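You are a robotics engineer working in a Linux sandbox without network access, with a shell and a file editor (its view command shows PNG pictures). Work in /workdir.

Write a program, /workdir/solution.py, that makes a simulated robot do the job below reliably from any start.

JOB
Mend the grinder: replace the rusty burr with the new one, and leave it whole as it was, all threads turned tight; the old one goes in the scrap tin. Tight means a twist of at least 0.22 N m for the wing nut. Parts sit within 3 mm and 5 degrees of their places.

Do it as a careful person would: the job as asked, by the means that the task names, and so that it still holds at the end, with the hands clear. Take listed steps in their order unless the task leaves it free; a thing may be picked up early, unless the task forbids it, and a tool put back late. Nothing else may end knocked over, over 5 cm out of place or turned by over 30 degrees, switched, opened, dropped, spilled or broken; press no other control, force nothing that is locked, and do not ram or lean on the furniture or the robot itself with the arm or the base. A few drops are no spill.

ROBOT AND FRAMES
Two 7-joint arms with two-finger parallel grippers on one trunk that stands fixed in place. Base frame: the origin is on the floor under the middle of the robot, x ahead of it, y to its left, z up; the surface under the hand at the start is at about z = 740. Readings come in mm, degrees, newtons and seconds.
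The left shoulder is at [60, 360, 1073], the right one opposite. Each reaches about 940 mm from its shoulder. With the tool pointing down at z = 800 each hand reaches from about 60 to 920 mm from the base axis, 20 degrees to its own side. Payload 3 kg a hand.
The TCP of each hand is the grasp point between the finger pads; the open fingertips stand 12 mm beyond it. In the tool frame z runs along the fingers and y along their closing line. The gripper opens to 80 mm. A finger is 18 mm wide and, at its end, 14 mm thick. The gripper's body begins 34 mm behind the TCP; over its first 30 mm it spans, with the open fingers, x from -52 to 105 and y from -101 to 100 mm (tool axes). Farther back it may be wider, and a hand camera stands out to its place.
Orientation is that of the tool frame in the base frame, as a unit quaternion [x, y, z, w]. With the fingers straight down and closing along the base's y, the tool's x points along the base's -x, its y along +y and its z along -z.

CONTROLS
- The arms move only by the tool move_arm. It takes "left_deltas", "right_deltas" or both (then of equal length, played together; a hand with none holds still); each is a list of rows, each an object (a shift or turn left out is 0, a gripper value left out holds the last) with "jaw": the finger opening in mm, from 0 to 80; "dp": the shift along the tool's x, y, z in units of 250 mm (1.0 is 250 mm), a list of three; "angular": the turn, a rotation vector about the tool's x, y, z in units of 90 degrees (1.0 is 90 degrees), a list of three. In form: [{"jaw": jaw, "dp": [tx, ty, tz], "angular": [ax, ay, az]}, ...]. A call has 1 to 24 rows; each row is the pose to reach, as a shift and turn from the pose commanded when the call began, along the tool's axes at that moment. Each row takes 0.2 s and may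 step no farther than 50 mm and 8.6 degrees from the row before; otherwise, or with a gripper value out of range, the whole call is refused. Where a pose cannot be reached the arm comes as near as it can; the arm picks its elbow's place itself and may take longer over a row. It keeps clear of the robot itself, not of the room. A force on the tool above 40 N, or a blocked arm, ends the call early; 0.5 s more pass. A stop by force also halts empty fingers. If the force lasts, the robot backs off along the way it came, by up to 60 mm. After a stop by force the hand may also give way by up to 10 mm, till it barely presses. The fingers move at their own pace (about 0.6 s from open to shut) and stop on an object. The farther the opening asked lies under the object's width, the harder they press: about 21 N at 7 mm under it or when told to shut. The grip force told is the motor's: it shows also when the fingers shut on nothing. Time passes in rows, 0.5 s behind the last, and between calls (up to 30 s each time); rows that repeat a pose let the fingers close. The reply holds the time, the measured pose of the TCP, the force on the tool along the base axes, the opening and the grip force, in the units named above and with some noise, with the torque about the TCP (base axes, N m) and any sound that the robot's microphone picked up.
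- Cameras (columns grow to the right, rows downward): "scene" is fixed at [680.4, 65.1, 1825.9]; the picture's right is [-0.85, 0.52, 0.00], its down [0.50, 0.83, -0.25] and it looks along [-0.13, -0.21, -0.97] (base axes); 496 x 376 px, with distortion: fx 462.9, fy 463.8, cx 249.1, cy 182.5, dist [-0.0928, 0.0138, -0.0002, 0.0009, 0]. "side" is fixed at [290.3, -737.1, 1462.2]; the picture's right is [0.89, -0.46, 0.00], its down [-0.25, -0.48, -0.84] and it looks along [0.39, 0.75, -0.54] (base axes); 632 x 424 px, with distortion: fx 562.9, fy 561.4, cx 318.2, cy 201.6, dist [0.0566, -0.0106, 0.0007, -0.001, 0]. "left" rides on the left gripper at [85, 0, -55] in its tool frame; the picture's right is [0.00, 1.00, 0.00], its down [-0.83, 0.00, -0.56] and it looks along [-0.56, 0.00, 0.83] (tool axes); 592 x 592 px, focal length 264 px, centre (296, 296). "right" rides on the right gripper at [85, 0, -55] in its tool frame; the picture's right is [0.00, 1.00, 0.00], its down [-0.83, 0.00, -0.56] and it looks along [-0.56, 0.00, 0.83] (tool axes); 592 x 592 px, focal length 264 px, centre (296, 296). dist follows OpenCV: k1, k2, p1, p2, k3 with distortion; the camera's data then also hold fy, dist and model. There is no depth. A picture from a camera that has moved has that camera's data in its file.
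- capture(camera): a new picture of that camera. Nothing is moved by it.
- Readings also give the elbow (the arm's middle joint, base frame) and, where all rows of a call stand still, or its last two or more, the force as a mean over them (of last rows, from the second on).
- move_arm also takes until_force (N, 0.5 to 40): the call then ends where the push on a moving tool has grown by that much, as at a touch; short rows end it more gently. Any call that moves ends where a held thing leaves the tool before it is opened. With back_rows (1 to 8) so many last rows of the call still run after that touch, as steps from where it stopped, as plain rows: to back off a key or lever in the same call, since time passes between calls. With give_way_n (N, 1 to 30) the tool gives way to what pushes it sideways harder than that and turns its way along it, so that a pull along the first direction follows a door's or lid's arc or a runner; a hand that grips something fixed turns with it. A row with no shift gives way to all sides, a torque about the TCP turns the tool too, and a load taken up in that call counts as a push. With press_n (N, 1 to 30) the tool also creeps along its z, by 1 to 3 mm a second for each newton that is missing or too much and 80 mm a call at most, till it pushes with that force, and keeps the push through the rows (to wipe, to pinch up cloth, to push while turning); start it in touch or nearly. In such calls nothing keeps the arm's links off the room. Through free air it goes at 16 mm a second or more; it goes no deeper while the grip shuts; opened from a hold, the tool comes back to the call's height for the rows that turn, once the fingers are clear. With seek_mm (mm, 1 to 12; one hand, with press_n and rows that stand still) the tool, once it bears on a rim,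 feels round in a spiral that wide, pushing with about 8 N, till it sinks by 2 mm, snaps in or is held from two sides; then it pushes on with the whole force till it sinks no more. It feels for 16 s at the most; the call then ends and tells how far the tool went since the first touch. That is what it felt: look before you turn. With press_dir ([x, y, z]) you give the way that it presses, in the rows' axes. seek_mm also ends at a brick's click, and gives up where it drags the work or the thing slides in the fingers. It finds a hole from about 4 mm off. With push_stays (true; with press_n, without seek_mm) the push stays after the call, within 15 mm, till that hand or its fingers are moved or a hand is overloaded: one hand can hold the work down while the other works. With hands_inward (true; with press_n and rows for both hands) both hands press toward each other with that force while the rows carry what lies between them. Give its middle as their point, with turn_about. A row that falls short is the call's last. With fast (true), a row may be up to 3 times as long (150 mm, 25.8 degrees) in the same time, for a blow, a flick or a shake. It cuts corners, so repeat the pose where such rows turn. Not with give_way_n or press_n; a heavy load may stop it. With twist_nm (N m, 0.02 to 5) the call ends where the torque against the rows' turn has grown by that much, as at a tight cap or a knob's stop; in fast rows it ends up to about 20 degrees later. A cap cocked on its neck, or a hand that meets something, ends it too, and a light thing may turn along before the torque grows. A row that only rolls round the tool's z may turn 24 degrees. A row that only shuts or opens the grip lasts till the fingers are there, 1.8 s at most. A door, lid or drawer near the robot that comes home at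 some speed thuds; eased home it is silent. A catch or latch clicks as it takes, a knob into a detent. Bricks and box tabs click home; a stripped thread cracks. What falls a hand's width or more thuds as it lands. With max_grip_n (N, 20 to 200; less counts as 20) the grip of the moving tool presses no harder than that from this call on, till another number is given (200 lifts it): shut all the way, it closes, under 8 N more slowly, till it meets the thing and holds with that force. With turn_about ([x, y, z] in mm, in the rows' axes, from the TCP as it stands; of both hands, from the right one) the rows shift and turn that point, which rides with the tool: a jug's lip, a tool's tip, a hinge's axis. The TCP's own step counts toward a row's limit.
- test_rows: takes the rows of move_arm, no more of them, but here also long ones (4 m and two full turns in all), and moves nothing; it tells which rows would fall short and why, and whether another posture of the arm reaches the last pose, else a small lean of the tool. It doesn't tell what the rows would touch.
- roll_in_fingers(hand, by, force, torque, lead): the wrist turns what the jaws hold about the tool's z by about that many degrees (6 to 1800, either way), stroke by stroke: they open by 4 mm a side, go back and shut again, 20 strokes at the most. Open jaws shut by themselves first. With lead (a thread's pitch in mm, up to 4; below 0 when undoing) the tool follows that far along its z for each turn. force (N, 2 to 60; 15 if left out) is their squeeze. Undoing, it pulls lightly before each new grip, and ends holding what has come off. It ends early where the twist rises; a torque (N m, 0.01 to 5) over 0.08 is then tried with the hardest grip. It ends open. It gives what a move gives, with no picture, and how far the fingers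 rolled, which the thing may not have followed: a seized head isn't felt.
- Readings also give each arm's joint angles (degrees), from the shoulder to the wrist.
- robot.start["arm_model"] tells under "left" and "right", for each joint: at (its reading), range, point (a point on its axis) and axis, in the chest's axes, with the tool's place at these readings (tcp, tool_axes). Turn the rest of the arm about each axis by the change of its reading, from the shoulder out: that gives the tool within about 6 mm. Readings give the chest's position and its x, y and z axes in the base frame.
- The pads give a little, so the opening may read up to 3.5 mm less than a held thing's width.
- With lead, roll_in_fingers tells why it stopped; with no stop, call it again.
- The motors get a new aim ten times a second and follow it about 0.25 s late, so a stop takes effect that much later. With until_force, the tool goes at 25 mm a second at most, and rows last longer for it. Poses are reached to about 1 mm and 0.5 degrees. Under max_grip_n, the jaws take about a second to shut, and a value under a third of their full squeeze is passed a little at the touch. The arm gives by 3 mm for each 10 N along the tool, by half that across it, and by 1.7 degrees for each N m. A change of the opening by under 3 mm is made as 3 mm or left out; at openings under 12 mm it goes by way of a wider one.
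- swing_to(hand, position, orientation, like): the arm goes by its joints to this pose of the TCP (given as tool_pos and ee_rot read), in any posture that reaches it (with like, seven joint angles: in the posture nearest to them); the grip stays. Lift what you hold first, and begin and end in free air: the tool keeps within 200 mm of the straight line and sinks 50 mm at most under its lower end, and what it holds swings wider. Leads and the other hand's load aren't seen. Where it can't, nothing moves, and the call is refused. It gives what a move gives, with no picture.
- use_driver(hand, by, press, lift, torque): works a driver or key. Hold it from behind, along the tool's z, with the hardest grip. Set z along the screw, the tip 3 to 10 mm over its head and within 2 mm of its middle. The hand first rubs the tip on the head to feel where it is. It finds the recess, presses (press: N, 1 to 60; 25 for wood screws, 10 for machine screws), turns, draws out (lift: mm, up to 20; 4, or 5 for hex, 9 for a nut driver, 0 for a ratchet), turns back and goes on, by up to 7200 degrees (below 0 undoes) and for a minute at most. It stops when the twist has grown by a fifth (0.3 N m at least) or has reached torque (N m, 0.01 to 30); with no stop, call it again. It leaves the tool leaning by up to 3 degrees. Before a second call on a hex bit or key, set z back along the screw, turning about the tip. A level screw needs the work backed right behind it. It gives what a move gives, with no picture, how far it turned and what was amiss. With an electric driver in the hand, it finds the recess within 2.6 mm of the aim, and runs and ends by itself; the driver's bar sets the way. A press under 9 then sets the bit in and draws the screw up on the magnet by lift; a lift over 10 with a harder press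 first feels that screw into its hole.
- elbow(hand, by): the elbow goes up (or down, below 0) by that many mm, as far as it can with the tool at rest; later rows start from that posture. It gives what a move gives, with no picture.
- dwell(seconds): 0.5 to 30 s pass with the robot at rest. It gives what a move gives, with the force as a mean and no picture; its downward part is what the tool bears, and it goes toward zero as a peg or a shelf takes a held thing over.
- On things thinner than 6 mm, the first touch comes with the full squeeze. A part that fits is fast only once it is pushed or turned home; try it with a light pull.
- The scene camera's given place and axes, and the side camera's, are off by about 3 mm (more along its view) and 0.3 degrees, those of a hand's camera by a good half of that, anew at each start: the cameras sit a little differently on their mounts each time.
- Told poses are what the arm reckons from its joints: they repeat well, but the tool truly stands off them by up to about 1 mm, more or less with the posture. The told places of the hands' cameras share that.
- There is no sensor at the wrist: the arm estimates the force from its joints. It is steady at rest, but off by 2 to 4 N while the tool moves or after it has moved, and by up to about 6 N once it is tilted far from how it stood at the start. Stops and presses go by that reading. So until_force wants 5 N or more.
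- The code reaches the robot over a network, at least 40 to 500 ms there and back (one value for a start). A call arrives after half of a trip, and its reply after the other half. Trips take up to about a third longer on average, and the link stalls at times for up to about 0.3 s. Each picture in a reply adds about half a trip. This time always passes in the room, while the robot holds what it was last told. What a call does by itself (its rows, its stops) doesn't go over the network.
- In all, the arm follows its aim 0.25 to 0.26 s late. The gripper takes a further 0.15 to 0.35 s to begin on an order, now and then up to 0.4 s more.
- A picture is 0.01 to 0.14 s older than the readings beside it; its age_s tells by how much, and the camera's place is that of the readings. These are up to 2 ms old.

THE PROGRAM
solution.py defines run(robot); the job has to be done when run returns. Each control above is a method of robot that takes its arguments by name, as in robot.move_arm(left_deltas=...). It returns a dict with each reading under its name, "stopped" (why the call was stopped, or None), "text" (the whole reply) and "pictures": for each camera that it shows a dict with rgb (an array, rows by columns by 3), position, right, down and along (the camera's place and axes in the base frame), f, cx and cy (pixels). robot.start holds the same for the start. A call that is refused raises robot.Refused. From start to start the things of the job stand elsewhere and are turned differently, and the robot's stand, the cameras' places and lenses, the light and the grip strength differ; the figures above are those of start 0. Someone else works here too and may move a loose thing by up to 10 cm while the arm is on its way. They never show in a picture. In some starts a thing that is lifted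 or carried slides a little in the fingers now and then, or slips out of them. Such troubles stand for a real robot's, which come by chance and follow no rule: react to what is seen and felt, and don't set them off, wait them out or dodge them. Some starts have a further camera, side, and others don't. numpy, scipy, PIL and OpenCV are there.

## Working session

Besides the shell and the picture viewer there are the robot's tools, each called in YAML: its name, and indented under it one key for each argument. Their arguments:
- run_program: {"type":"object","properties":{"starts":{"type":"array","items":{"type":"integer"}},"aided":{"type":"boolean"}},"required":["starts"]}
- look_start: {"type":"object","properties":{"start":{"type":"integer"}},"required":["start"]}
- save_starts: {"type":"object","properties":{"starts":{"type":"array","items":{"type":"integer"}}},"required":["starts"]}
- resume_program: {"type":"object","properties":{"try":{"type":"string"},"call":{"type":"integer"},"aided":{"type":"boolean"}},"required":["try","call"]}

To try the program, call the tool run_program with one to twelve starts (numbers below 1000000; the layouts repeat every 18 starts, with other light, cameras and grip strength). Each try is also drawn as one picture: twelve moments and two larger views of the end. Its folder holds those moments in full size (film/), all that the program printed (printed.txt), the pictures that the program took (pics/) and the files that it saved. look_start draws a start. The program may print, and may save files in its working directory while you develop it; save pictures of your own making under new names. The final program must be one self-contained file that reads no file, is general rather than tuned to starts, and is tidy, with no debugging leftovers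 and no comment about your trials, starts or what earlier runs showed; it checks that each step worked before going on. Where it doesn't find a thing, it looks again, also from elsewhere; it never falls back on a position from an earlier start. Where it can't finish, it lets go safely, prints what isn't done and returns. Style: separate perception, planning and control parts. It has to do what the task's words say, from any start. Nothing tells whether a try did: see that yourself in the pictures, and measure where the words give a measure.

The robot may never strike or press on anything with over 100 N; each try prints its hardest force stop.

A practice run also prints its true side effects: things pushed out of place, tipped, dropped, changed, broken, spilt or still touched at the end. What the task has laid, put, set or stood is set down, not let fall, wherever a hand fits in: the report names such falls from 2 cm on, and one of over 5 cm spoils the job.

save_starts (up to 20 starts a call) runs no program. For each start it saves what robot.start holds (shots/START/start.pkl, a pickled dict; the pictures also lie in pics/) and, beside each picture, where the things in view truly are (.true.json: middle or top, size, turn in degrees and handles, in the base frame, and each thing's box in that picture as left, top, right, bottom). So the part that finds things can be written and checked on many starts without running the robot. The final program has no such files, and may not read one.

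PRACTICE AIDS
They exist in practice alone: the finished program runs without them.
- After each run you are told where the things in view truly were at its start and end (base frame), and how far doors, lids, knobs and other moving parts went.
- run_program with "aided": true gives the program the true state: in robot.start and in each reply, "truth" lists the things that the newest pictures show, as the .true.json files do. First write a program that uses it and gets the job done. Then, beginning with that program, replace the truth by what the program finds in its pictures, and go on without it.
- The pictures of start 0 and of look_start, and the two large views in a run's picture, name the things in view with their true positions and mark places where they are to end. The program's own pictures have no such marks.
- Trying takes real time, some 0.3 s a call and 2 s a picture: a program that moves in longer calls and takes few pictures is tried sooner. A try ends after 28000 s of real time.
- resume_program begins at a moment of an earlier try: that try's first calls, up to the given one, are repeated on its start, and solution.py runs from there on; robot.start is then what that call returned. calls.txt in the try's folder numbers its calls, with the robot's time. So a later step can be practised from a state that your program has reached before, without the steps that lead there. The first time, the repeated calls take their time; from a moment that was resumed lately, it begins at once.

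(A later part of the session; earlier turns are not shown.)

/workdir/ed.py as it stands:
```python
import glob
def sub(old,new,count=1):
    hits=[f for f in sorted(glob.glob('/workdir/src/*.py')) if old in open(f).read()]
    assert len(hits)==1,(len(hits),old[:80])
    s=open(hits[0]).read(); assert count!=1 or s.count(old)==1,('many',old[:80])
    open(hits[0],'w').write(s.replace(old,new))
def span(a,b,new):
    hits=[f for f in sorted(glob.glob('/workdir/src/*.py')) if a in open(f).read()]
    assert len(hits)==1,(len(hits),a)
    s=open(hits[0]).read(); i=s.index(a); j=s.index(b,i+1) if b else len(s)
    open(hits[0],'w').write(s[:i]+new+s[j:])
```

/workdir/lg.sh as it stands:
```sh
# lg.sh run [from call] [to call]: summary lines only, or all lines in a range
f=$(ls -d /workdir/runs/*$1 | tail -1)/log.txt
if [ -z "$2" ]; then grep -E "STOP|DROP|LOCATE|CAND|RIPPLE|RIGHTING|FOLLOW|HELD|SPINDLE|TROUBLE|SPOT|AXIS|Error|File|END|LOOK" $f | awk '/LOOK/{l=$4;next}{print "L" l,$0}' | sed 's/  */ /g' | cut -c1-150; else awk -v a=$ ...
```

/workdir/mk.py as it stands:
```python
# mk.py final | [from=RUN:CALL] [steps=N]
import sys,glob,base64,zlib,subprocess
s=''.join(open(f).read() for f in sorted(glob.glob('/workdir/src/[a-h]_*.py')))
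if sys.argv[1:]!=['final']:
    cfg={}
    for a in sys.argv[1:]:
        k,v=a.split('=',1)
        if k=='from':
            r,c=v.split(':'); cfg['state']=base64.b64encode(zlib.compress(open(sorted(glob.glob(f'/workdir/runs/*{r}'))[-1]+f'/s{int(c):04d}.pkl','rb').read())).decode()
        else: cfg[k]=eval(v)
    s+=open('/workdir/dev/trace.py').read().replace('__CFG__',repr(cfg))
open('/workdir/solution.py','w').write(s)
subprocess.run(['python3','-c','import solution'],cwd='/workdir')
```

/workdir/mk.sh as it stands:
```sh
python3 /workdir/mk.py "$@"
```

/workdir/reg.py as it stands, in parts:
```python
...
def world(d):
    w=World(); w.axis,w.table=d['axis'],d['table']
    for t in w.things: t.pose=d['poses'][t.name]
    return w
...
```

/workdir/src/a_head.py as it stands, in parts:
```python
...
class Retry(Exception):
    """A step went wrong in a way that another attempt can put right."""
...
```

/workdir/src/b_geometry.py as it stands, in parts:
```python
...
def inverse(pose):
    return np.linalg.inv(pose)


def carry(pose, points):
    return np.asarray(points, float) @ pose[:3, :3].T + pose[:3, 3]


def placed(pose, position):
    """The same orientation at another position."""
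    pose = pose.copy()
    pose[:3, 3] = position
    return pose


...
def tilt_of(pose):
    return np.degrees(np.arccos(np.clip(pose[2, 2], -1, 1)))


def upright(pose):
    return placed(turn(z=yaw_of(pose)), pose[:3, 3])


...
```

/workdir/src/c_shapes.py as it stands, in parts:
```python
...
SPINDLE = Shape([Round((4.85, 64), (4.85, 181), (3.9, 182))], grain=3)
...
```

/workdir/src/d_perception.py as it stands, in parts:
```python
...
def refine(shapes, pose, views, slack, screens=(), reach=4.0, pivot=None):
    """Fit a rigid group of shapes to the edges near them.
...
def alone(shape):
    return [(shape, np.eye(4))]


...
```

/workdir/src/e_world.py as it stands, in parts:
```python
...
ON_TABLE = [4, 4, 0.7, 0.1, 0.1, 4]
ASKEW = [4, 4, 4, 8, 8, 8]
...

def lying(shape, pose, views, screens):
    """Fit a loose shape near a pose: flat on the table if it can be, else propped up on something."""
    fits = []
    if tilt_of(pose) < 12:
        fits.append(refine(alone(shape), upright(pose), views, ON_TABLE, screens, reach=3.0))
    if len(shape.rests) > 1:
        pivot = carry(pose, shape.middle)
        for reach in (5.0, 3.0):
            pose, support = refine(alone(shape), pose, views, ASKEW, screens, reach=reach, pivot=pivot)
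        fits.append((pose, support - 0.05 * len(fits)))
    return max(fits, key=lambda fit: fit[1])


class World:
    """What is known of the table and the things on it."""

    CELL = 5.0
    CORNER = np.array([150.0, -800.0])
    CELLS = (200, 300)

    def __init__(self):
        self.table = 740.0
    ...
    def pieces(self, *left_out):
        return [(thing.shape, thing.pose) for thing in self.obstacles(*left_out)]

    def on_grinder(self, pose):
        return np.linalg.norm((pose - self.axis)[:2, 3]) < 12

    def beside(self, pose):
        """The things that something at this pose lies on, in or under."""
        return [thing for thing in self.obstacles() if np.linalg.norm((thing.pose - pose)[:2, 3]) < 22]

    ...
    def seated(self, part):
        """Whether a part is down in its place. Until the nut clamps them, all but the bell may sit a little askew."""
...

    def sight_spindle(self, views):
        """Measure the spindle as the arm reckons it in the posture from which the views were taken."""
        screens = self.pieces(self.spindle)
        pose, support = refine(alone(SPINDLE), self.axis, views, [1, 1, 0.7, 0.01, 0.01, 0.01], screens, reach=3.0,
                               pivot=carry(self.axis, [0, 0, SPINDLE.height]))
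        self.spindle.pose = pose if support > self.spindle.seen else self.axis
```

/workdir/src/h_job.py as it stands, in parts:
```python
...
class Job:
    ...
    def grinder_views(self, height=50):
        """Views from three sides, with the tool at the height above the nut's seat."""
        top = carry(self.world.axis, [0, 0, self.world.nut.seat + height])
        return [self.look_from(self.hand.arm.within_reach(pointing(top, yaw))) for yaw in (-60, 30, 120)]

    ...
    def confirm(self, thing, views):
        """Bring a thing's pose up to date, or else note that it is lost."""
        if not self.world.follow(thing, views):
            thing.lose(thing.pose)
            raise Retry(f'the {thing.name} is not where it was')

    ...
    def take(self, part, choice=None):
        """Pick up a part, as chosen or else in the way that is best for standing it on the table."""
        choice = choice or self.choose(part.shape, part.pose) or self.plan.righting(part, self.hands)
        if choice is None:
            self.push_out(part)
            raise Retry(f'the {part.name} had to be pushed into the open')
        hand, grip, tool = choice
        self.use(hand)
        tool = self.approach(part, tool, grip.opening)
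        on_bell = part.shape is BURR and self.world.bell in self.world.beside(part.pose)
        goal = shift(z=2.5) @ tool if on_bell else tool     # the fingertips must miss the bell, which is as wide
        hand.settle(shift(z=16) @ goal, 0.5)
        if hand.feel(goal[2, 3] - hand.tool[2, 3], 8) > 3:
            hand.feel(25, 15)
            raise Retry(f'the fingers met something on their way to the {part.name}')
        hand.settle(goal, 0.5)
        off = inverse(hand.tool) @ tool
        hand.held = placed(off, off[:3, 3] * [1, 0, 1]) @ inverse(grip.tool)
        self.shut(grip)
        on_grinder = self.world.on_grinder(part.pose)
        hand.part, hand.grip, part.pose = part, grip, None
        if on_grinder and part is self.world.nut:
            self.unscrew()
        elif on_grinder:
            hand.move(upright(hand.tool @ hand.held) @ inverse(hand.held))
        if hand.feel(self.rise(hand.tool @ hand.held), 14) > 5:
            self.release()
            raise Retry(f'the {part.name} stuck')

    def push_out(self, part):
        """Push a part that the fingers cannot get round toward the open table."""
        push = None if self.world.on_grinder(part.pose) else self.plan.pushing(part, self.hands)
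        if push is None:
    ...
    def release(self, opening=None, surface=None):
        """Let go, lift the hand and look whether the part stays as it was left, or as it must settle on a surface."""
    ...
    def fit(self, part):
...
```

View /workdir/v/onend.png

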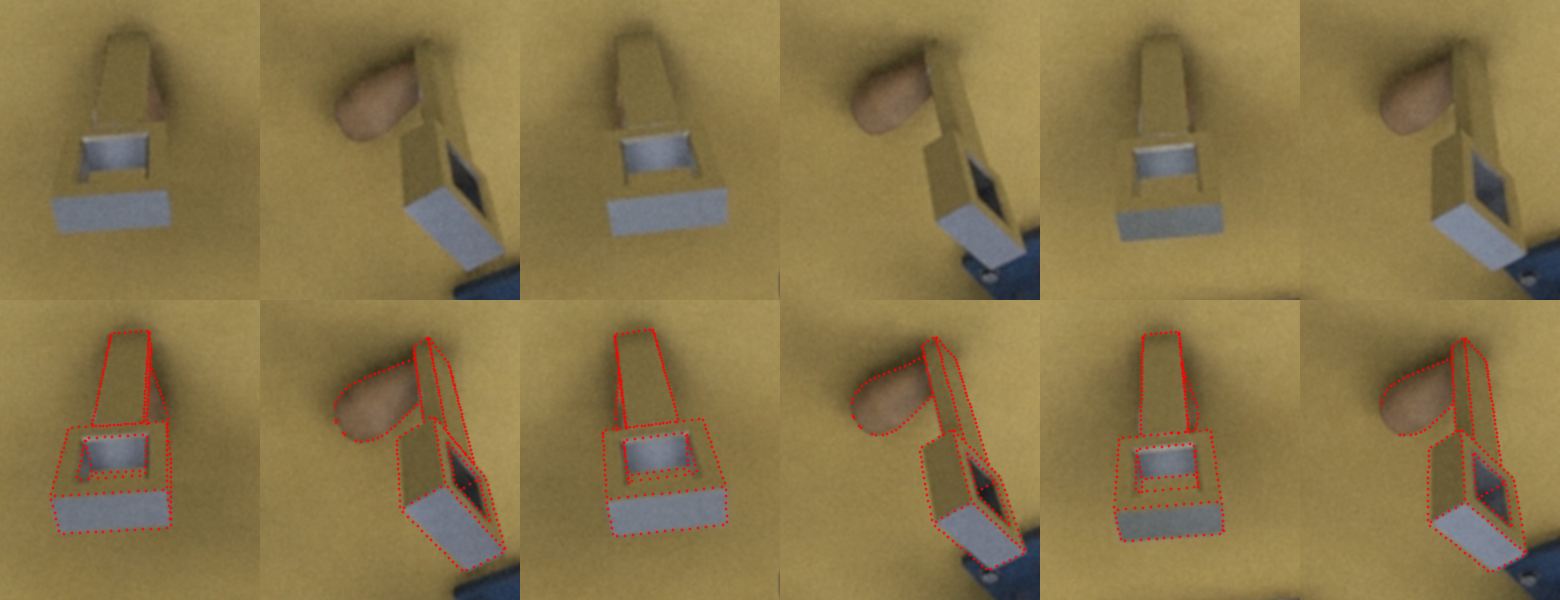

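```bash
cd /workdir && for p in "crank" "runner" "bush" "wing nut" "bell" "new burr" "rusty burr"; do echo "$p: true low: $(grep -h "FOLLOW $p True" runs/0[23]*/log.txt | sed "s/.*True //" | cut -d' ' -f1 | sort -n | head -8 | tr '\n' ' ') n=$(grep -h "FOLLOW $p True" runs/0[23]*/log.txt | wc -l) | false: $(grep -h "FOLLOW $p False" runs/0[23]*/log.txt | sed "s/.*False //" | cut -d' ' -f1 | sort -rn | head -14 | tr '\n' ' ')"; done; grep "FOLLOW crank False" runs/0[23]*/log.txt | sed 's/  */ /g' | cut -c1-170
```

```text
crank: true low: 0.46 0.48 0.48 0.49 0.51 0.51 0.52 0.53  n=521 | false: 0.39 0.36 0.36 0.35 0.35 0.35 0.35 0.34 0.33 0.33 0.31 0.29 0.22 0.21 
runner: true low: 0.42 0.43 0.44 0.45 0.45 0.46 0.47 0.47  n=391 | false: 0.41 0.4 0.39 0.38 0.38 0.37 0.36 
bush: true low: 0.41 0.43 0.49 0.52 0.54 0.54 0.54 0.55  n=387 | false: 0.04 
wing nut: true low: 0.46 0.49 0.53 0.55 0.55 0.55 0.56 0.56  n=460 | false: 0.33 
bell: true low: 0.47 0.49 0.49 0.54 0.56 0.56 0.56 0.56  n=510 | false: 0.41 0.04 
new burr: true low: 0.39 0.56 0.57 0.6 0.62 0.63 0.64 0.65  n=390 | false: 0.36 0.35 0.33 0.32 0.09 
rusty burr: true low: 0.56 0.56 0.63 0.64 0.64 0.64 0.64 0.65  n=328 | false: 0.31 0.29 0.29 0.29 0.29 0.28 0.28 0.27 0.25 
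runs/021_start14/log.txt:c357 762s FOLLOW crank False 0.29 [ 669.5 -139.9 902.3] y-89.9 t0.0 err [ 0.6 4.3 11.8] tyaw -90 ttilt 16
runs/021_start14/log.txt:c361 777s FOLLOW crank False 0.34 [ 671. -140. 898.5] y-100.5 t2.6 err [-4.4 3.8 6.5] tyaw -90 ttilt 16
runs/021_start14/log.txt:c365 792s FOLLOW crank False 0.31 [ 670.9 -140.1 898.5] y-101.0 t2.5 err [-4.7 3.8 6.6] tyaw -90 ttilt 16
runs/021_start14/log.txt:c369 807s FOLLOW crank False 0.35 [ 670.8 -140. 898.6] y-100.5 t2.9 err [-4.5 3.6 6.4] tyaw -90 ttilt 16
runs/021_start14/log.txt:c373 822s FOLLOW crank False 0.35 [ 670.9 -140.1 898.6] y-100.5 t2.9 err [-4.5 3.6 6.4] tyaw -90 ttilt 16
runs/021_start14/log.txt:c377 836s FOLLOW crank False 0.35 [ 670.8 -140.3 899.2] y-100.6 t2.9 err [-4.6 3.4 7. ] tyaw -90 ttilt 16
runs/021_start14/log.txt:c381 851s FOLLOW crank False 0.33 [ 670.9 -140.1 898.5] y-100.5 t2.9 err [-4.3 3.5 6.3] tyaw -90 ttilt 16
runs/021_start14/log.txt:c385 866s FOLLOW crank False 0.36 [ 671. -140.2 898.9] y-100.5 t2.9 err [-4.3 3.4 6.8] tyaw -90 ttilt 16
runs/021_start14/log.txt:c389 880s FOLLOW crank False 0.35 [ 671. -140.2 898.8] y-100.4 t2.8 err [-4.2 3.4 6.7] tyaw -90 ttilt 16
runs/021_start14/log.txt:c393 895s FOLLOW crank False 0.36 [ 670.7 -140.1 898.7] y-100.3 t3.1 err [-4.6 3.5 6.4] tyaw -90 ttilt 16
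runs/021_start15/log.txt:c365 874s FOLLOW crank False 0.22 [720.1 10.6 902.3] y-89.7 t0.0 err [ 0.2 0.8 11.8] tyaw -90 ttilt 5
runs/021_start16/log.txt:c348 776s FOLLOW crank False 0.33 [ 670. -239.2 902. ] y-89.8 t0.2 err [-0.9 2.1 10.5] tyaw -90 ttilt 7
runs/025_start55/log.txt:c8 773s FOLLOW crank False 0.21 [ 722.6 -191.3 893. ] y53.6 t0.0 err [251. -64.9 153.5] tyaw 150 ttilt 0
runs/031_start46/log.txt:c29 1106s FOLLOW crank False 0.39 [ 720.7 -386.3 740.5] y-24.2 t0.1 err [ 5.6 14.3 0.9] tyaw -30 ttilt 0
```

```bash
cd /workdir && cp src_bak2/e_world.py src/e_world.py && cp src_bak2/b_geometry.py src/b_geometry.py && cat > e3.py <<'E'
from ed import *
span('''def lying(shape, pose, views, screens):''','''class World:''','''def lying(shape, pose, views, screens):
    """Fit a loose shape near a pose: flat on the table if it can be, else propped up on something.

    The sides of a tipped metal part mirror the table and show fewer edges, which the support makes up for.
    """
    fits = []
    if tilt_of(pose) < 12:
        fits.append(refine(alone(shape), upright(pose), views, ON_TABLE, screens, reach=3.0))
    if len(shape.rests) > 1:
        pivot = carry(pose, shape.middle)
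        for reach in (5.0, 3.0):
            pose, support = refine(alone(shape), pose, views, ASKEW, screens, reach=reach, pivot=pivot)
        fits.append((pose, support - 0.05 * len(fits) + 0.06 * (45 < tilt_of(pose) < 170)))
    return max(fits, key=lambda fit: fit[1])


''')
span('''    def sight_spindle(self, views):''',None,'''    def sight_spindle(self, views):
        """Measure the spindle as the arm reckons it in the posture from which the views were taken.

        All that shows of the grinder gives its height; where its tip shows well, that gives its place more closely.
        """
        built = self.beside(self.axis)
        group = [(thing.shape, placed(upright(inverse(self.axis) @ thing.pose), [0, 0, thing.seat])) for thing in built]
        rough, support = refine(group, self.axis, views, [1.5, 1.5, 2, 0.01, 0.01, 0.01], self.pieces(*built), 6.0)
        if support < 0.3 or np.linalg.norm((rough - self.axis)[:3, 3]) < 2:
            rough = self.axis
        pose, support = refine(alone(SPINDLE), rough, views, [1, 1, 0.7, 0.01, 0.01, 0.01], self.pieces(self.spindle),
                               reach=3.0, pivot=carry(rough, [0, 0, SPINDLE.height]))
        self.spindle.pose = pose if support > self.spindle.seen else rough
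''')
sub('''        self.release()
        if not world.seated(part):
            raise Retry(f'the {part.name} is not down on its seat')
''','''        self.release()
        if not world.seated(part) and world.on_grinder(part.pose):
            self.confirm(part, self.grinder_views(95))
        if not world.seated(part):
            raise Retry(f'the {part.name} is not down on its seat')
''')
E
python3 e3.py; tail -c 300 src/e_world.py | cat -A | tail -3; tail -c 300 src_bak2/e_world.py | cat -A | tail -3; grep -n "grinder_views" src/*.py
```

```text
        pose, support = refine(alone(SPINDLE), rough, views, [1, 1, 0.7, 0.01, 0.01, 0.01], self.pieces(self.spindle),$
                               reach=3.0, pivot=carry(rough, [0, 0, SPINDLE.height]))$
        self.spindle.pose = pose if support > self.spindle.seen else rough$
        pose, support = refine(alone(SPINDLE), self.axis, views, [1, 1, 0.7, 0.01, 0.01, 0.01], screens, reach=3.0,$
                               pivot=carry(self.axis, [0, 0, SPINDLE.height]))$
        self.spindle.pose = pose if support > self.spindle.seen else self.axis$
src/h_job.py:101:    def grinder_views(self, height=50):
src/h_job.py:107:        views = self.grinder_views()
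src/h_job.py:128:            return world.on_spindle(thing, self.grinder_views(95))
src/h_job.py:463:            self.confirm(part, self.grinder_views(95))
src/h_job.py:551:        self.threaded = world.on_spindle(nut, self.grinder_views())
src/h_job.py:559:        views = self.grinder_views()
```

```bash
cd /workdir && sh mk.sh from=037_start100:114 && tail -5 runs/037_start100/calls.txt | cut -c1-150; sed -n 112,117p runs/037_start100/calls.txt | cut -c1-150
```

```text
174 662.6 s move_arm
175 662.9 s capture
176 666.6 s move_arm
177 666.9 s capture
178 679.8 s move_arm
112 298.8 s move_arm
113 300.2 s move_arm
114 302.0 s dwell
115 303.9 s move_arm
116 304.2 s capture
117 322.1 s move_arm
```

resume_program:
  try: "037_start100"
  call: 114
  aided: true

```text
start 100: the program ran to its end; ended at 1658 s after 479 calls; force stops 0; side effects: none; picture: runs/038_start100/film.png
truly, at the start (base frame, mm): burr middle [806.0, -142.0, 746.0], turned -36.0 degrees; grinder runner middle [720.0, -190.0, 861.0], turned -90.0 degrees; grinder bell middle [720.0, -190.0, 841.0], turned -90.0 degrees; grinder crank middle [720.0, -223.0, 916.0], turned -90.0 degrees; brass bush middle [720.0, -190.0, 909.0], turned -90.0 degrees; wing nut middle [720.0, -190.0, 924.0], turned -90.0 degrees; scrap tin top [755.0, 93.0, 744.0], turned -80.0 degrees
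truly, at the end (base frame, mm): burr middle [720.0, -189.0, 811.0], turned 15.0 degrees; grinder runner middle [719.0, -189.0, 861.0], turned -90.0 degrees; grinder bell middle [720.0, -189.0, 841.0], turned -85.0 degrees; grinder crank middle [719.0, -222.0, 916.0], turned -92.0 degrees; brass bush middle [721.0, -190.0, 909.0], turned -92.0 degrees; wing nut middle [720.0, -190.0, 924.0], turned 16.0 degrees; rusty burr middle [755.0, 94.0, 750.0], turned -49.0 degrees; scrap tin top [755.0, 93.0, 744.0], turned -80.0 degrees; folded teal t-shirt middle [572.0, 705.0, 771.0], turned -89.0 degrees; folded teal t-shirt middle [575.0, 709.0, 750.0], turned -91.0 degrees
take off the bell: the bell is not where it was
put the rusty burr in the tin: the rusty burr slipped
fit the bell: the bell is not where it was
Done: the new burr is fitted, the nut is tight and the rusty burr is in the tin.
```

```bash
cd /workdir && sh lg.sh 038_start100 | grep -v -E "CAND|tighten" | cut -c1-140 | head -90
```

```text
L3 c6 337s LOCATE crank 0.50 [ 720. -383.] [ 693.9 -384.7 816.7] y9.3 t86.4 err [ 1.3 -1.6 -1.5] tyaw 5 ttilt 87
L3 c6 337s RIGHTING crank ('right', 29, 'l40', array([-5., -0., 4.]))
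L4 c10 377s FOLLOW crank True 0.61 [ 690.7 -382.3 815.7] y7.6 t85.5 err [-1.4 1.2 -2. ] tyaw 5 ttilt 87
L5 c12 380s FOLLOW crank True 0.51 [ 691.3 -382.4 815.9] y7.2 t84.9 err [-0.5 0.9 -1.5] tyaw 5 ttilt 87
L6 c24 424s HELD crank [0.61, 0.62] [ 0.5 0. -0. ] [-0.3 -0.9 0. ] err [ 0.3 -1.5 -0.1] tyaw 75 ttilt 9
L7 c29 435s FOLLOW crank True 0.57 [ 742.4 -432.9 738.9] y75.3 t0.0 err [ 0.7 -1.2 -0.6] tyaw 75 ttilt 0
L8 c34 452s FOLLOW bell True 0.61 [ 719.3 -190.5 796.3] y-92.6 t0.0 err [-0.7 -0.5 -3.7] tyaw -90 ttilt 0
L9 c48 485s HELD bell [0.46, 0.62] [-0.7 -0. 1.9] [ 0.1 -0.8 0.4] err [-0.7 -0.3 -2.9] tyaw -38 ttilt 0
L10 c54 500s FOLLOW bell False 0.34 [510.4 120.6 739.6] y134.8 t0.0 err [-1.6 -1.4 -0.4] tyaw -37 ttilt 0
L10 c54 500s TROUBLE the bell is not where it was
L13 c62 523s LOCATE bell 0.75 [513. 121.] [512.5 119.9 739. ] y1.1 t0.1 err [ 0.5 -2.1 -1. ] tyaw -37 ttilt 0
L14 c65 546s FOLLOW bell True 0.78 [510. 120.7 736.4] y1.3 t0.0 err [-2. -1.3 -3.6] tyaw -37 ttilt 0
L15 c67 548s FOLLOW bell True 0.56 [509.5 121.3 735.7] y0.7 t0.0 err [-2.5 -0.7 -4.3] tyaw -37 ttilt 0
L16 c75 566s HELD bell [0.63, 0.66] [ 0. -0.1 -0.9] [-0.2 -0.7 0.2] err [-1.1 -0.2 -3.7] tyaw -38 ttilt 0
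L17 c82 582s FOLLOW bell True 0.48 [510.8 119.1 736.5] y137.3 t0.0 err [-1.2 -1.9 -3.5] tyaw -38 ttilt 0
L18 c85 589s FOLLOW runner True 0.64 [ 719.3 -190.2 815.4] y-91.0 t0.0 err [-0.7 -1.2 -1.6] tyaw -90 ttilt 0
L19 c100 623s HELD runner [0.59, 0.62] [-1.4 0. 1. ] [-0. 0.5 -0.1] err [ 1.1 -1.1 -1.9] tyaw -150 ttilt 0
L20 c106 635s FOLLOW runner True 0.64 [ 610.2 -540.8 738.6] y30.0 t0.0 err [ 0.2 -1.8 -1.4] tyaw -150 ttilt 0
L21 c109 664s FOLLOW rusty burr True 0.9 [ 718.9 -190.6 799.9] y-90.1 t0.0 err [-1.1 -0.6 -4.6] tyaw -90 ttilt 0
L22 c121 694s HELD rusty burr [0.53, 0.56] [-0.9 0. 1.1] [ 0.1 -0.4 -0. ] err [-0.6 0.6 -4.2] tyaw -57 ttilt 0
L22 c121 694s FOLLOW bell True 0.67 [510.4 119.6 735.8] y139.5 t0.0 err [-1.6 -1.4 -4.2] tyaw -38 ttilt 0
L23 c127 706s FOLLOW rusty burr True 0.81 [510.7 119.1 817.8] y124.7 t0.0 err [-1.3 0.1 -3.7] tyaw -55 ttilt 0
L25 c134 725s FOLLOW rusty burr True 0.66 [512.4 118.6 822. ] y124.4 t0.0 err [ 0.4 -0.4 0.5] tyaw -55 ttilt 0
L26 c136 728s FOLLOW rusty burr True 0.61 [512.2 118.8 822.1] y124.4 t0.0 err [ 0.2 -0.2 0.6] tyaw -55 ttilt 0
L26 c141 741s STOP scrap.fetch.take [621.0, -593.1, 1083.1] stopped in row 13 (left hand): the held thing left the tool; the commanded pose 
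L26 c141 741s TROUBLE the rusty burr slipped
L28 c150 764s FOLLOW bell True 0.54 [512.5 119.8 740.2] y134.7 t0.0 err [ 0.5 -1.2 0.2] tyaw -38 ttilt 0
L28 c150 764s ONBELL LOCATE rusty burr True 0.63 [519.3 120.1 821.5] y136.8 t0.0 err [ 0.3 -0.9 -0. ] tyaw -57 ttilt 0
L29 c154 778s FOLLOW rusty burr True 0.74 [519.2 120.1 821.5] y136.8 t0.0 err [ 0.2 -0.9 0. ] tyaw -57 ttilt 0
L30 c156 780s FOLLOW rusty burr True 0.72 [519.2 120.2 822. ] y136.8 t0.0 err [ 0.2 -0.8 0.5] tyaw -57 ttilt 0
L31 c163 799s HELD rusty burr [0.58, 0.58] [-0.2 -0.1 2. ] [-0.1 -0.1 0.2] err [0.1 0.1 0.5] tyaw -49 ttilt 0
L31 c163 799s FOLLOW scrap tin True 0.36 [754.4 93.5 741.6] y99.8 t0.0 
L32 c168 812s FOLLOW rusty burr True 0.72 [755. 94.2 745. ] y-65.2 t0.0 err [-0. 0.2 1.5] tyaw -49 ttilt 0
L32 c168 812s RIGHTING new burr ('right', 54, 'l5', array([-1., 0., 14.]))
L33 c172 852s FOLLOW new burr True 0.67 [ 804.6 -142.1 740.1] y1.1 t0.0 err [-1.4 -0.1 0.6] tyaw -36 ttilt 0
L34 c174 854s FOLLOW new burr True 0.58 [ 804.9 -141.7 739.3] y1.1 t0.0 err [-1.1 0.3 -0.2] tyaw -36 ttilt 0
L35 c187 883s HELD new burr [0.83, 0.83] [-0.2 -0. 0.7] [ 0. 0.3 -0.1] err [ 0.5 -0.4 -1.7] tyaw 53 ttilt 0
L35 c187 883s FOLLOW bell True 0.72 [512.2 119.3 739.1] y129.9 t0.0 err [ 0.2 -1.7 -0.9] tyaw -38 ttilt 0
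L36 c194 897s FOLLOW new burr True 0.88 [512.3 120.2 819.8] y86.6 t0.0 err [ 0.3 -0.8 -1.7] tyaw 48 ttilt 0
L37 c197 905s FOLLOW new burr True 0.81 [509.6 120.9 817.7] y86.2 t0.0 err [-2.4 -0.1 -3.8] tyaw 48 ttilt 0
L38 c199 907s FOLLOW new burr True 0.54 [509.4 121.4 817.2] y82.0 t0.0 err [-2.6 0.4 -4.3] tyaw 48 ttilt 0
L40 c211 935s SPINDLE 0.49 [-1.22, 1.68, -2.92]
L40 c211 935s HELD new burr [0.68, 0.68] [2.1 0.1 1.6] [ 0.2 0.7 -0.2] err [-0.9 -0.1 -4.3] tyaw 15 ttilt 1
L41 c213 938s HELD new burr [0.69, 0.68] [2. 0.1 1.6] [ 0.2 0.8 -0.2] err [-0.7 0.4 -4.5] tyaw 15 ttilt 1
L42 c223 961s FOLLOW new burr True 0.62 [ 718.7 -188.2 799.8] y89.9 t0.0 err [-1.3 0.8 -4.7] tyaw 15 ttilt 0
L43 c226 969s FOLLOW runner True 0.64 [ 609.9 -540.1 737.8] y29.6 t0.0 err [-0.1 -1.1 -2.2] tyaw -150 ttilt 0
L44 c228 972s FOLLOW runner True 0.6 [ 610. -540.3 737.2] y29.9 t0.0 err [ 0. -1.3 -2.8] tyaw -150 ttilt 0
L46 c241 1003s SPINDLE 0.58 [-0.98, 0.51, -0.26]
L46 c241 1003s HELD runner [0.57, 0.57] [-0.4 0. -0.1] [-0. 0.8 0.1] err [ 0.2 0.5 -2.3] tyaw -90 ttilt 0
L47 c243 1006s HELD runner [0.57, 0.58] [-0.4 0. -0.1] [-0.1 0.8 0.1] err [-0. 0.7 -3. ] tyaw -90 ttilt 1
L48 c253 1030s FOLLOW runner True 0.52 [ 718.8 -189.7 813.8] y90.0 t0.0 err [-1.2 -0.7 -3.2] tyaw -90 ttilt 0
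L49 c255 1036s FOLLOW bell False 0.37 [512.2 119.3 739.1] y129.9 t0.0 err [ 0.2 -1.7 -0.9] tyaw -38 ttilt 0
L49 c255 1036s TROUBLE the bell is not where it was
L52 c261 1055s LOCATE bell 0.68 [513. 120.] [512.6 118.9 738.7] y-0.9 t0.1 err [ 0.7 -2.1 -1.3] tyaw -38 ttilt 0
L53 c264 1076s FOLLOW bell True 0.78 [509.9 120. 736.1] y2.1 t0.0 err [-2.1 -1. -3.9] tyaw -38 ttilt 0
L54 c266 1078s FOLLOW bell True 0.49 [509.8 120.1 735.6] y2.0 t0.0 err [-2.2 -0.9 -4.4] tyaw -38 ttilt 0
L56 c276 1103s SPINDLE 0.0 [-1.4, 2.14, -3.41]
L56 c276 1103s HELD bell [0.67, 0.72] [ 2. -0. 0.7] [-0.4 -0.4 0.4] err [-0.4 -0. -3.5] tyaw -85 ttilt 0
L57 c280 1114s HELD bell [0.67, 0.67] [ 2. -0. 0.7] [-0.4 -0.2 0.3] err [-0.8 0.3 -4.2] tyaw -85 ttilt 0
L58 c289 1130s FOLLOW bell True 0.64 [ 718.2 -189.4 795.7] y87.5 t0.0 err [-1.8 -0.4 -4.3] tyaw -85 ttilt 0
L61 c296 1150s FOLLOW bell True 0.71 [ 719.6 -189.5 800.2] y91.2 t0.0 err [-0.4 -0.5 0.2] tyaw -85 ttilt 0
L62 c298 1154s FOLLOW crank True 0.62 [ 742.2 -431.8 737.5] y74.9 t2.4 err [ 0.2 -1.1 -0.7] tyaw 75 ttilt 0
L63 c300 1157s FOLLOW crank True 0.54 [ 742.1 -431.7 736.9] y75.3 t0.0 err [ 0.4 -0. -2.6] tyaw 75 ttilt 0
L65 c317 1196s SPINDLE 0.56 [0.46, 0.63, 0.78]
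L65 c317 1196s FOLLOW runner False 0.37 [ 718.8 -189.7 813.8] y90.0 t0.0 err [-1.2 -0.7 -3.2] tyaw -90 ttilt 0
L65 c317 1196s HELD crank [0.58, 0.6] [1. 0. 0.3] [ 0.2 -0.3 -0.5] err [ 0.6 -0.9 -1.1] tyaw -90 ttilt 1
L66 c320 1205s HELD crank [0.61, 0.6] [0.8 0. 0.3] [ 0.1 -0.2 -0.6] err [ 1.1 -1. -0.4] tyaw -90 ttilt 1
L67 c327 1216s HELD crank [0.58, 0.57] [ 0.8 -0. 0.3] [ 0.1 -0.3 -0.5] err [ 0.9 -1.4 -0.5] tyaw -90 ttilt 1
L68 c337 1235s FOLLOW crank True 0.69 [ 719.6 -190.5 892.1] y-90.5 t3.3 err [ 0.3 -0.6 -0.3] tyaw -90 ttilt 5
L69 c341 1247s FOLLOW bush True 0.64 [550.5 -39.9 737.5] y75.3 t0.0 err [ 1.5 0.2 -2.5] tyaw -105 ttilt 0
L70 c343 1250s FOLLOW bush True 0.58 [550.3 -40. 737.5] y75.3 t0.0 err [ 1.4 -0. -2.5] tyaw -105 ttilt 0
L72 c358 1280s SPINDLE 0.55 [0.41, -0.23, 0.02]
L72 c358 1280s HELD bush [0.58, 0.64] [ 1. 0. -1.1] [ 0.5 -0.1 -0.3] err [ 0.2 0.1 -1. ] tyaw -90 ttilt 0
L73 c360 1283s HELD bush [0.63, 0.63] [ 1.1 0. -1.1] [ 0.6 -0.2 -0.3] err [ 0.5 0.1 -0.6] tyaw -90 ttilt 1
L74 c366 1297s FOLLOW bush True 0.6 [ 720.1 -191.2 904.9] y89.9 t3.3 err [ 0.2 -0.4 -1.1] tyaw -90 ttilt 5
L75 c369 1303s FOLLOW wing nut True 0.61 [ 569.7 -358.6 739.2] y-45.5 t0.0 err [ 0.7 -1.6 -0.9] tyaw 135 ttilt 0
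L76 c371 1305s FOLLOW wing nut True 0.56 [ 570. -358.6 738.4] y-45.6 t0.0 err [ 1. -1.6 -1.7] tyaw 135 ttilt 0
L78 c382 1337s SPINDLE 0.66 [0.05, 0.14, -0.39]
L78 c382 1337s HELD wing nut [0.21, 0.68] [ 0.6 -0. 11.1] [-0.1 -1.6 0.1] err [-0.9 -1.5 -2.1] tyaw -60 ttilt 1
L79 c384 1342s HELD wing nut [0.68, 0.68] [ 0.7 -0. 11.1] [-0.1 -1.7 0.1] err [-0.7 -1.5 -2.4] tyaw -60 ttilt 2
L80 c396 1368s FOLLOW wing nut True 0.69 [ 720.5 -190.6 920.4] y-179.8 t0.0 err [ 0.5 -0.6 0.3] tyaw 0 ttilt 0
L83 c469 1622s ONSPINDLE wing nut True [ 720.5 -190.5 912.8] y-163.9 t1.0 err [ 0.6 -0.6 -0.3] tyaw 16 ttilt 0
L86 c478 1647s FOLLOW bell True 0.72 [ 720.1 -189.5 800.4] y93.8 t0.0 err [ 0.1 -0.5 0.4] tyaw -85 ttilt 0
L86 c478 1647s FOLLOW crank True 0.61 [ 720.4 -189.9 892.1] y-91.7 t0.0 err [ 0.4 -0.7 0.6] tyaw -92 ttilt 1
L86 c478 1647s FOLLOW bush True 0.26 [ 721.3 -190.1 905.1] y89.2 t0.0 err [ 0.3 -0.1 0.1] tyaw -92 ttilt 0
L86 c478 1647s FOLLOW wing nut True 0.55 [ 720.6 -190.6 912.6] y-164.0 t0.0 err [ 0.6 -0.6 -0.5] tyaw 16 ttilt 0
L86 c479 1658s END cpu 228
```

```bash
cd /workdir && rm -rf src_bak3 && cp -r src src_bak3 && sh mk.sh && awk 'length>120' src/*.py
```

```text
(no output)
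```

run_program:
  starts: [98,100,105,106,107,108,109,110,111,112,113,114]
  aided: true

```text
start 98: the program ran to its end; ended at 1508 s after 550 calls; force stops 0; side effects: none; picture: runs/039_start98/film.png
truly, at the start (base frame, mm): burr middle [626.0, -137.0, 746.0], turned 144.0 degrees; grinder runner middle [720.0, 10.0, 861.0], turned -90.0 degrees; grinder bell middle [720.0, 10.0, 841.0], turned -90.0 degrees; grinder crank middle [720.0, -23.0, 916.0], turned -90.0 degrees; brass bush middle [720.0, 10.0, 909.0], turned -90.0 degrees; wing nut middle [720.0, 10.0, 924.0], turned -90.0 degrees; scrap tin top [661.0, 217.0, 744.0], turned -109.0 degrees; scrap tin middle [661.0, 217.0, 752.0], turned -109.0 degrees
truly, at the end (base frame, mm): burr middle [720.0, 11.0, 811.0], turned 115.0 degrees; grinder runner middle [721.0, 11.0, 861.0], turned -90.0 degrees; grinder bell middle [720.0, 10.0, 841.0], turned -90.0 degrees; grinder crank middle [721.0, -22.0, 916.0], turned -90.0 degrees; brass bush middle [721.0, 11.0, 909.0], turned -91.0 degrees; wing nut middle [720.0, 10.0, 924.0], turned 34.0 degrees; rusty burr middle [662.0, 218.0, 750.0], turned -3.0 degrees; scrap tin top [661.0, 217.0, 744.0], turned -109.0 degrees; folded teal t-shirt middle [572.0, 905.0, 771.0], turned -89.0 degrees
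fit the runner: the runner slipped
fit the runner: the runner slipped
fit the runner: the runner had shifted
Done: the new burr is fitted, the nut is tight and the rusty burr is in the tin.

start 100: the program ran to its end; ended at 1641 s after 620 calls; force stops 0; side effects: none; picture: runs/039_start100/film.png
truly, at the start (base frame, mm): burr middle [806.0, -142.0, 746.0], turned -36.0 degrees; grinder runner middle [720.0, -190.0, 861.0], turned -90.0 degrees; grinder bell middle [720.0, -190.0, 841.0], turned -90.0 degrees; grinder crank middle [720.0, -223.0, 916.0], turned -90.0 degrees; brass bush middle [720.0, -190.0, 909.0], turned -90.0 degrees; wing nut middle [720.0, -190.0, 924.0], turned -90.0 degrees; scrap tin top [755.0, 93.0, 744.0], turned -80.0 degrees
truly, at the end (base frame, mm): burr middle [721.0, -190.0, 811.0], turned 10.0 degrees; grinder runner middle [719.0, -190.0, 861.0], turned -90.0 degrees; grinder bell middle [720.0, -190.0, 841.0], turned -79.0 degrees; grinder crank middle [719.0, -223.0, 916.0], turned -91.0 degrees; brass bush middle [721.0, -190.0, 909.0], turned -92.0 degrees; wing nut middle [720.0, -190.0, 924.0], turned 76.0 degrees; rusty burr middle [755.0, 93.0, 750.0], turned -51.0 degrees; scrap tin top [755.0, 93.0, 744.0], turned -80.0 degrees; folded teal t-shirt middle [572.0, 705.0, 771.0], turned -89.0 degrees; folded teal t-shirt middle [575.0, 709.0, 750.0], turned -91.0 degrees
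take off the bell: the bell is not where it was
screw the wing nut tight: the wing nut slipped
Done: the new burr is fitted, the nut is tight and the rusty burr is in the tin.

start 105: the program ran to its end; ended at 1263 s after 563 calls; force stops 0; side effects: none; picture: runs/039_start105/film.png
truly, at the start (base frame, mm): burr middle [651.0, -131.0, 746.0], turned 151.0 degrees; grinder runner middle [720.0, 10.0, 861.0], turned -90.0 degrees; grinder bell middle [720.0, 10.0, 841.0], turned -90.0 degrees; grinder crank middle [720.0, -23.0, 916.0], turned -90.0 degrees; brass bush middle [720.0, 10.0, 909.0], turned -90.0 degrees; wing nut middle [720.0, 10.0, 924.0], turned -90.0 degrees; scrap tin top [645.0, 279.0, 744.0], turned -102.0 degrees; scrap tin middle [645.0, 279.0, 752.0], turned -102.0 degrees
truly, at the end (base frame, mm): burr middle [721.0, 11.0, 811.0], turned 121.0 degrees; grinder runner middle [721.0, 11.0, 861.0], turned -90.0 degrees; grinder bell middle [721.0, 10.0, 841.0], turned -98.0 degrees; grinder crank middle [721.0, -22.0, 916.0], turned -90.0 degrees; brass bush middle [721.0, 11.0, 909.0], turned -113.0 degrees; wing nut middle [720.0, 10.0, 924.0], turned 35.0 degrees; rusty burr middle [646.0, 280.0, 750.0], turned 13.0 degrees; scrap tin top [645.0, 279.0, 744.0], turned -102.0 degrees
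put the rusty burr in the tin: the rusty burr slipped
fit the bush: the bush slipped
Done: the new burr is fitted, the nut is tight and the rusty burr is in the tin.

start 106: the program ran to its end; ended at 1235 s after 510 calls; force stops 0; side effects: none; picture: runs/039_start106/film.png
truly, at the start (base frame, mm): burr middle [515.0, -106.0, 746.0], turned 60.0 degrees; grinder runner middle [670.0, -240.0, 861.0], turned -90.0 degrees; grinder bell middle [670.0, -240.0, 841.0], turned -90.0 degrees; grinder crank middle [670.0, -273.0, 916.0], turned -90.0 degrees; brass bush middle [670.0, -240.0, 909.0], turned -90.0 degrees; wing nut middle [670.0, -240.0, 924.0], turned -90.0 degrees; scrap tin top [642.0, -86.0, 744.0], turned 80.0 degrees
truly, at the end (base frame, mm): burr middle [670.0, -239.0, 811.0], turned 60.0 degrees; grinder runner middle [670.0, -239.0, 861.0], turned -90.0 degrees; grinder bell middle [670.0, -241.0, 841.0], turned -90.0 degrees; grinder crank middle [670.0, -272.0, 916.0], turned -91.0 degrees; brass bush middle [671.0, -240.0, 909.0], turned -92.0 degrees; wing nut middle [670.0, -240.0, 924.0], turned 17.0 degrees; rusty burr middle [642.0, -84.0, 750.0], turned -100.0 degrees; scrap tin top [642.0, -86.0, 744.0], turned 80.0 degrees; folded teal t-shirt middle [525.0, 659.0, 750.0], turned -91.0 degrees
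Done: the new burr is fitted, the nut is tight and the rusty burr is in the tin.

start 107: the program ran to its end; ended at 1440 s after 613 calls; force stops 0; side effects: none; picture: runs/039_start107/film.png
truly, at the start (base frame, mm): burr middle [505.0, -162.0, 746.0], turned -54.0 degrees; grinder runner middle [670.0, -190.0, 861.0], turned -90.0 degrees; grinder bell middle [670.0, -190.0, 841.0], turned -90.0 degrees; grinder crank middle [670.0, -223.0, 916.0], turned -90.0 degrees; brass bush middle [670.0, -190.0, 909.0], turned -90.0 degrees; wing nut middle [670.0, -190.0, 924.0], turned -90.0 degrees; scrap tin top [681.0, 18.0, 744.0], turned -179.0 degrees; scrap tin middle [681.0, 18.0, 752.0], turned -179.0 degrees
truly, at the end (base frame, mm): burr middle [670.0, -190.0, 811.0], turned -7.0 degrees; grinder runner middle [671.0, -189.0, 861.0], turned -89.0 degrees; grinder bell middle [670.0, -190.0, 841.0], turned -109.0 degrees; grinder crank middle [671.0, -222.0, 916.0], turned -90.0 degrees; brass bush middle [671.0, -189.0, 909.0], turned -81.0 degrees; wing nut middle [670.0, -190.0, 924.0], turned 19.0 degrees; rusty burr middle [681.0, 18.0, 750.0], turned 121.0 degrees; scrap tin top [681.0, 18.0, 744.0], turned -179.0 degrees
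take off the bush: the bush slipped
put the rusty burr in the tin: the scrap tin is not where it was
put the rusty burr in the tin: the rusty burr slipped
fit the new burr: the bell is not where it was
fit the bush: the bush slipped
Done: the new burr is fitted, the nut is tight and the rusty burr is in the tin.

start 108: the program ran to its end; ended at 1176 s after 496 calls; force stops 1, the hardest at 40 N; side effects: none; picture: runs/039_start108/film.png
truly, at the start (base frame, mm): burr middle [617.0, -82.0, 746.0], turned 121.0 degrees; grinder runner middle [670.0, -190.0, 861.0], turned -90.0 degrees; grinder bell middle [670.0, -190.0, 841.0], turned -90.0 degrees; grinder crank middle [670.0, -223.0, 916.0], turned -90.0 degrees; brass bush middle [670.0, -190.0, 909.0], turned -90.0 degrees; wing nut middle [670.0, -190.0, 924.0], turned -90.0 degrees; scrap tin top [597.0, 129.0, 744.0], turned -57.0 degrees; scrap tin middle [597.0, 129.0, 752.0], turned -57.0 degrees
truly, at the end (base frame, mm): burr middle [670.0, -189.0, 811.0], turned -164.0 degrees; grinder runner middle [670.0, -189.0, 861.0], turned -90.0 degrees; grinder bell middle [671.0, -190.0, 841.0], turned -91.0 degrees; grinder crank middle [670.0, -222.0, 916.0], turned -91.0 degrees; brass bush middle [671.0, -189.0, 909.0], turned -91.0 degrees; wing nut middle [670.0, -190.0, 924.0], turned 23.0 degrees; rusty burr middle [596.0, 130.0, 750.0], turned -12.0 degrees; scrap tin top [597.0, 129.0, 744.0], turned -57.0 degrees; folded teal t-shirt middle [522.0, 705.0, 771.0], turned -89.0 degrees; folded teal t-shirt middle [525.0, 710.0, 750.0], turned -91.0 degrees
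Done: the new burr is fitted, the nut is tight and the rusty burr is in the tin.

start 109: the program ran to its end; ended at 1291 s after 526 calls; force stops 0; side effects: none; picture: runs/039_start109/film.png
truly, at the start (base frame, mm): burr middle [673.0, -58.0, 746.0], turned -116.0 degrees; grinder runner middle [720.0, -190.0, 861.0], turned -90.0 degrees; grinder bell middle [720.0, -190.0, 841.0], turned -90.0 degrees; grinder crank middle [720.0, -223.0, 916.0], turned -90.0 degrees; brass bush middle [720.0, -190.0, 909.0], turned -90.0 degrees; wing nut middle [720.0, -190.0, 924.0], turned -90.0 degrees; scrap tin top [660.0, 108.0, 744.0], turned -93.0 degrees
truly, at the end (base frame, mm): burr middle [721.0, -189.0, 811.0], turned -165.0 degrees; grinder runner middle [720.0, -189.0, 861.0], turned -90.0 degrees; grinder bell middle [720.0, -190.0, 841.0], turned -91.0 degrees; grinder crank middle [720.0, -222.0, 916.0], turned -90.0 degrees; brass bush middle [721.0, -190.0, 909.0], turned -91.0 degrees; wing nut middle [720.0, -190.0, 924.0], turned 19.0 degrees; rusty burr middle [661.0, 108.0, 750.0], turned -37.0 degrees; scrap tin top [660.0, 108.0, 744.0], turned -93.0 degrees; folded teal t-shirt middle [572.0, 705.0, 771.0], turned -89.0 degrees; folded teal t-shirt middle [575.0, 709.0, 750.0], turned -91.0 degrees
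put the rusty burr in the tin: the rusty burr had shifted
Done: the new burr is fitted, the nut is tight and the rusty burr is in the tin.

start 110: the program ran to its end; ended at 1281 s after 520 calls; force stops 0; side effects: none; picture: runs/039_start110/film.png
truly, at the start (base frame, mm): burr middle [587.0, -51.0, 746.0], turned 151.0 degrees; grinder runner middle [670.0, -140.0, 861.0], turned -90.0 degrees; grinder bell middle [670.0, -140.0, 841.0], turned -90.0 degrees; grinder crank middle [670.0, -173.0, 916.0], turned -90.0 degrees; brass bush middle [670.0, -140.0, 909.0], turned -90.0 degrees; wing nut middle [670.0, -140.0, 924.0], turned -90.0 degrees; scrap tin top [721.0, 159.0, 744.0], turned -110.0 degrees
truly, at the end (base frame, mm): burr middle [670.0, -139.0, 811.0], turned 80.0 degrees; grinder runner middle [671.0, -140.0, 861.0], turned -90.0 degrees; grinder bell middle [670.0, -140.0, 841.0], turned -92.0 degrees; grinder crank middle [671.0, -173.0, 916.0], turned -90.0 degrees; brass bush middle [671.0, -139.0, 909.0], turned -91.0 degrees; wing nut middle [670.0, -140.0, 924.0], turned 26.0 degrees; rusty burr middle [721.0, 160.0, 750.0], turned -5.0 degrees; scrap tin top [721.0, 159.0, 744.0], turned -110.0 degrees; folded teal t-shirt middle [522.0, 755.0, 771.0], turned -89.0 degrees; folded teal t-shirt middle [525.0, 760.0, 750.0], turned -91.0 degrees
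screw the wing nut tight: the wing nut slipped
Done: the new burr is fitted, the nut is tight and the rusty burr is in the tin.

start 111: the program ran to its end; ended at 1162 s after 482 calls; force stops 0; side effects: none; picture: runs/039_start111/film.png
truly, at the start (base frame, mm): burr middle [660.0, -1.0, 746.0], turned 137.0 degrees; grinder runner middle [670.0, -140.0, 861.0], turned -90.0 degrees; grinder bell middle [670.0, -140.0, 841.0], turned -90.0 degrees; grinder crank middle [670.0, -173.0, 916.0], turned -90.0 degrees; brass bush middle [670.0, -140.0, 909.0], turned -90.0 degrees; wing nut middle [670.0, -140.0, 924.0], turned -90.0 degrees; scrap tin top [669.0, 148.0, 744.0], turned -56.0 degrees
truly, at the end (base frame, mm): burr middle [670.0, -140.0, 811.0], turned 130.0 degrees; grinder runner middle [670.0, -139.0, 861.0], turned -90.0 degrees; grinder bell middle [670.0, -140.0, 841.0], turned -100.0 degrees; grinder crank middle [670.0, -172.0, 916.0], turned -90.0 degrees; brass bush middle [671.0, -140.0, 909.0], turned -91.0 degrees; wing nut middle [670.0, -140.0, 924.0], turned 21.0 degrees; rusty burr middle [671.0, 147.0, 750.0], turned -71.0 degrees; scrap tin top [669.0, 148.0, 744.0], turned -56.0 degrees; folded teal t-shirt middle [522.0, 755.0, 771.0], turned -89.0 degrees; folded teal t-shirt middle [525.0, 759.0, 750.0], turned -91.0 degrees
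Done: the new burr is fitted, the nut is tight and the rusty burr is in the tin.

start 112: the program ran to its end; ended at 1237 s after 552 calls; force stops 0; side effects: none; picture: runs/039_start112/film.png
truly, at the start (base frame, mm): burr middle [696.0, -278.0, 746.0], turned 20.0 degrees; grinder runner middle [720.0, -90.0, 861.0], turned -90.0 degrees; grinder bell middle [720.0, -90.0, 841.0], turned -90.0 degrees; grinder crank middle [720.0, -123.0, 916.0], turned -90.0 degrees; brass bush middle [720.0, -90.0, 909.0], turned -90.0 degrees; wing nut middle [720.0, -90.0, 924.0], turned -90.0 degrees; scrap tin top [600.0, 115.0, 744.0], turned 24.0 degrees; scrap tin middle [600.0, 115.0, 752.0], turned 24.0 degrees
truly, at the end (base frame, mm): burr middle [720.0, -90.0, 811.0], turned -5.0 degrees; grinder runner middle [721.0, -90.0, 861.0], turned -91.0 degrees; grinder bell middle [720.0, -90.0, 841.0], turned -63.0 degrees; grinder crank middle [720.0, -123.0, 916.0], turned -91.0 degrees; brass bush middle [721.0, -89.0, 909.0], turned -91.0 degrees; wing nut middle [720.0, -90.0, 924.0], turned 29.0 degrees; rusty burr middle [598.0, 118.0, 750.0], turned -37.0 degrees; scrap tin top [600.0, 115.0, 744.0], turned 24.0 degrees; folded teal t-shirt middle [572.0, 805.0, 771.0], turned -89.0 degrees; folded teal t-shirt middle [575.0, 810.0, 750.0], turned -91.0 degrees
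fit the new burr: the new burr is not where it was
Done: the new burr is fitted, the nut is tight and the rusty burr is in the tin.

start 113: the program ran to its end; ended at 1303 s after 515 calls; force stops 0; side effects: none; picture: runs/039_start113/film.png
truly, at the start (base frame, mm): burr middle [787.0, -151.0, 746.0], turned 124.0 degrees; grinder runner middle [670.0, -140.0, 861.0], turned -90.0 degrees; grinder bell middle [670.0, -140.0, 841.0], turned -90.0 degrees; grinder crank middle [670.0, -173.0, 916.0], turned -90.0 degrees; brass bush middle [670.0, -140.0, 909.0], turned -90.0 degrees; wing nut middle [670.0, -140.0, 924.0], turned -90.0 degrees; scrap tin top [746.0, 172.0, 744.0], turned -128.0 degrees
truly, at the end (base frame, mm): burr middle [669.0, -140.0, 811.0], turned 93.0 degrees; grinder runner middle [670.0, -140.0, 861.0], turned -91.0 degrees; grinder bell middle [670.0, -141.0, 841.0], turned -93.0 degrees; grinder crank middle [670.0, -173.0, 916.0], turned -91.0 degrees; brass bush middle [671.0, -139.0, 909.0], turned -91.0 degrees; wing nut middle [670.0, -140.0, 924.0], turned 23.0 degrees; rusty burr middle [746.0, 172.0, 750.0], turned -68.0 degrees; scrap tin top [746.0, 172.0, 744.0], turned -128.0 degrees
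Done: the new burr is fitted, the nut is tight and the rusty burr is in the tin.
withdraw: the hand was held up on its way

start 114: the program ran to its end; ended at 1254 s after 539 calls; force stops 0; side effects: none; picture: runs/039_start114/film.png
truly, at the start (base frame, mm): burr middle [532.0, -215.0, 746.0], turned 25.0 degrees; grinder runner middle [670.0, -190.0, 861.0], turned -90.0 degrees; grinder bell middle [670.0, -190.0, 841.0], turned -90.0 degrees; grinder crank middle [670.0, -223.0, 916.0], turned -90.0 degrees; brass bush middle [670.0, -190.0, 909.0], turned -90.0 degrees; wing nut middle [670.0, -190.0, 924.0], turned -90.0 degrees; scrap tin top [776.0, 107.0, 744.0], turned -89.0 degrees
truly, at the end (base frame, mm): burr middle [670.0, -189.0, 811.0], turned 39.0 degrees; grinder runner middle [669.0, -190.0, 861.0], turned -91.0 degrees; grinder bell middle [670.0, -190.0, 841.0], turned -88.0 degrees; grinder crank middle [669.0, -223.0, 916.0], turned -91.0 degrees; brass bush middle [671.0, -190.0, 909.0], turned -90.0 degrees; wing nut middle [670.0, -190.0, 924.0], turned 17.0 degrees; rusty burr middle [776.0, 112.0, 750.0], turned -75.0 degrees; scrap tin top [776.0, 107.0, 744.0], turned -89.0 degrees; folded teal t-shirt middle [522.0, 705.0, 771.0], turned -89.0 degrees; folded teal t-shirt middle [525.0, 709.0, 750.0], turned -91.0 degrees
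take off the crank: the crank slipped
Done: the new burr is fitted, the nut is tight and the rusty burr is in the tin.
```

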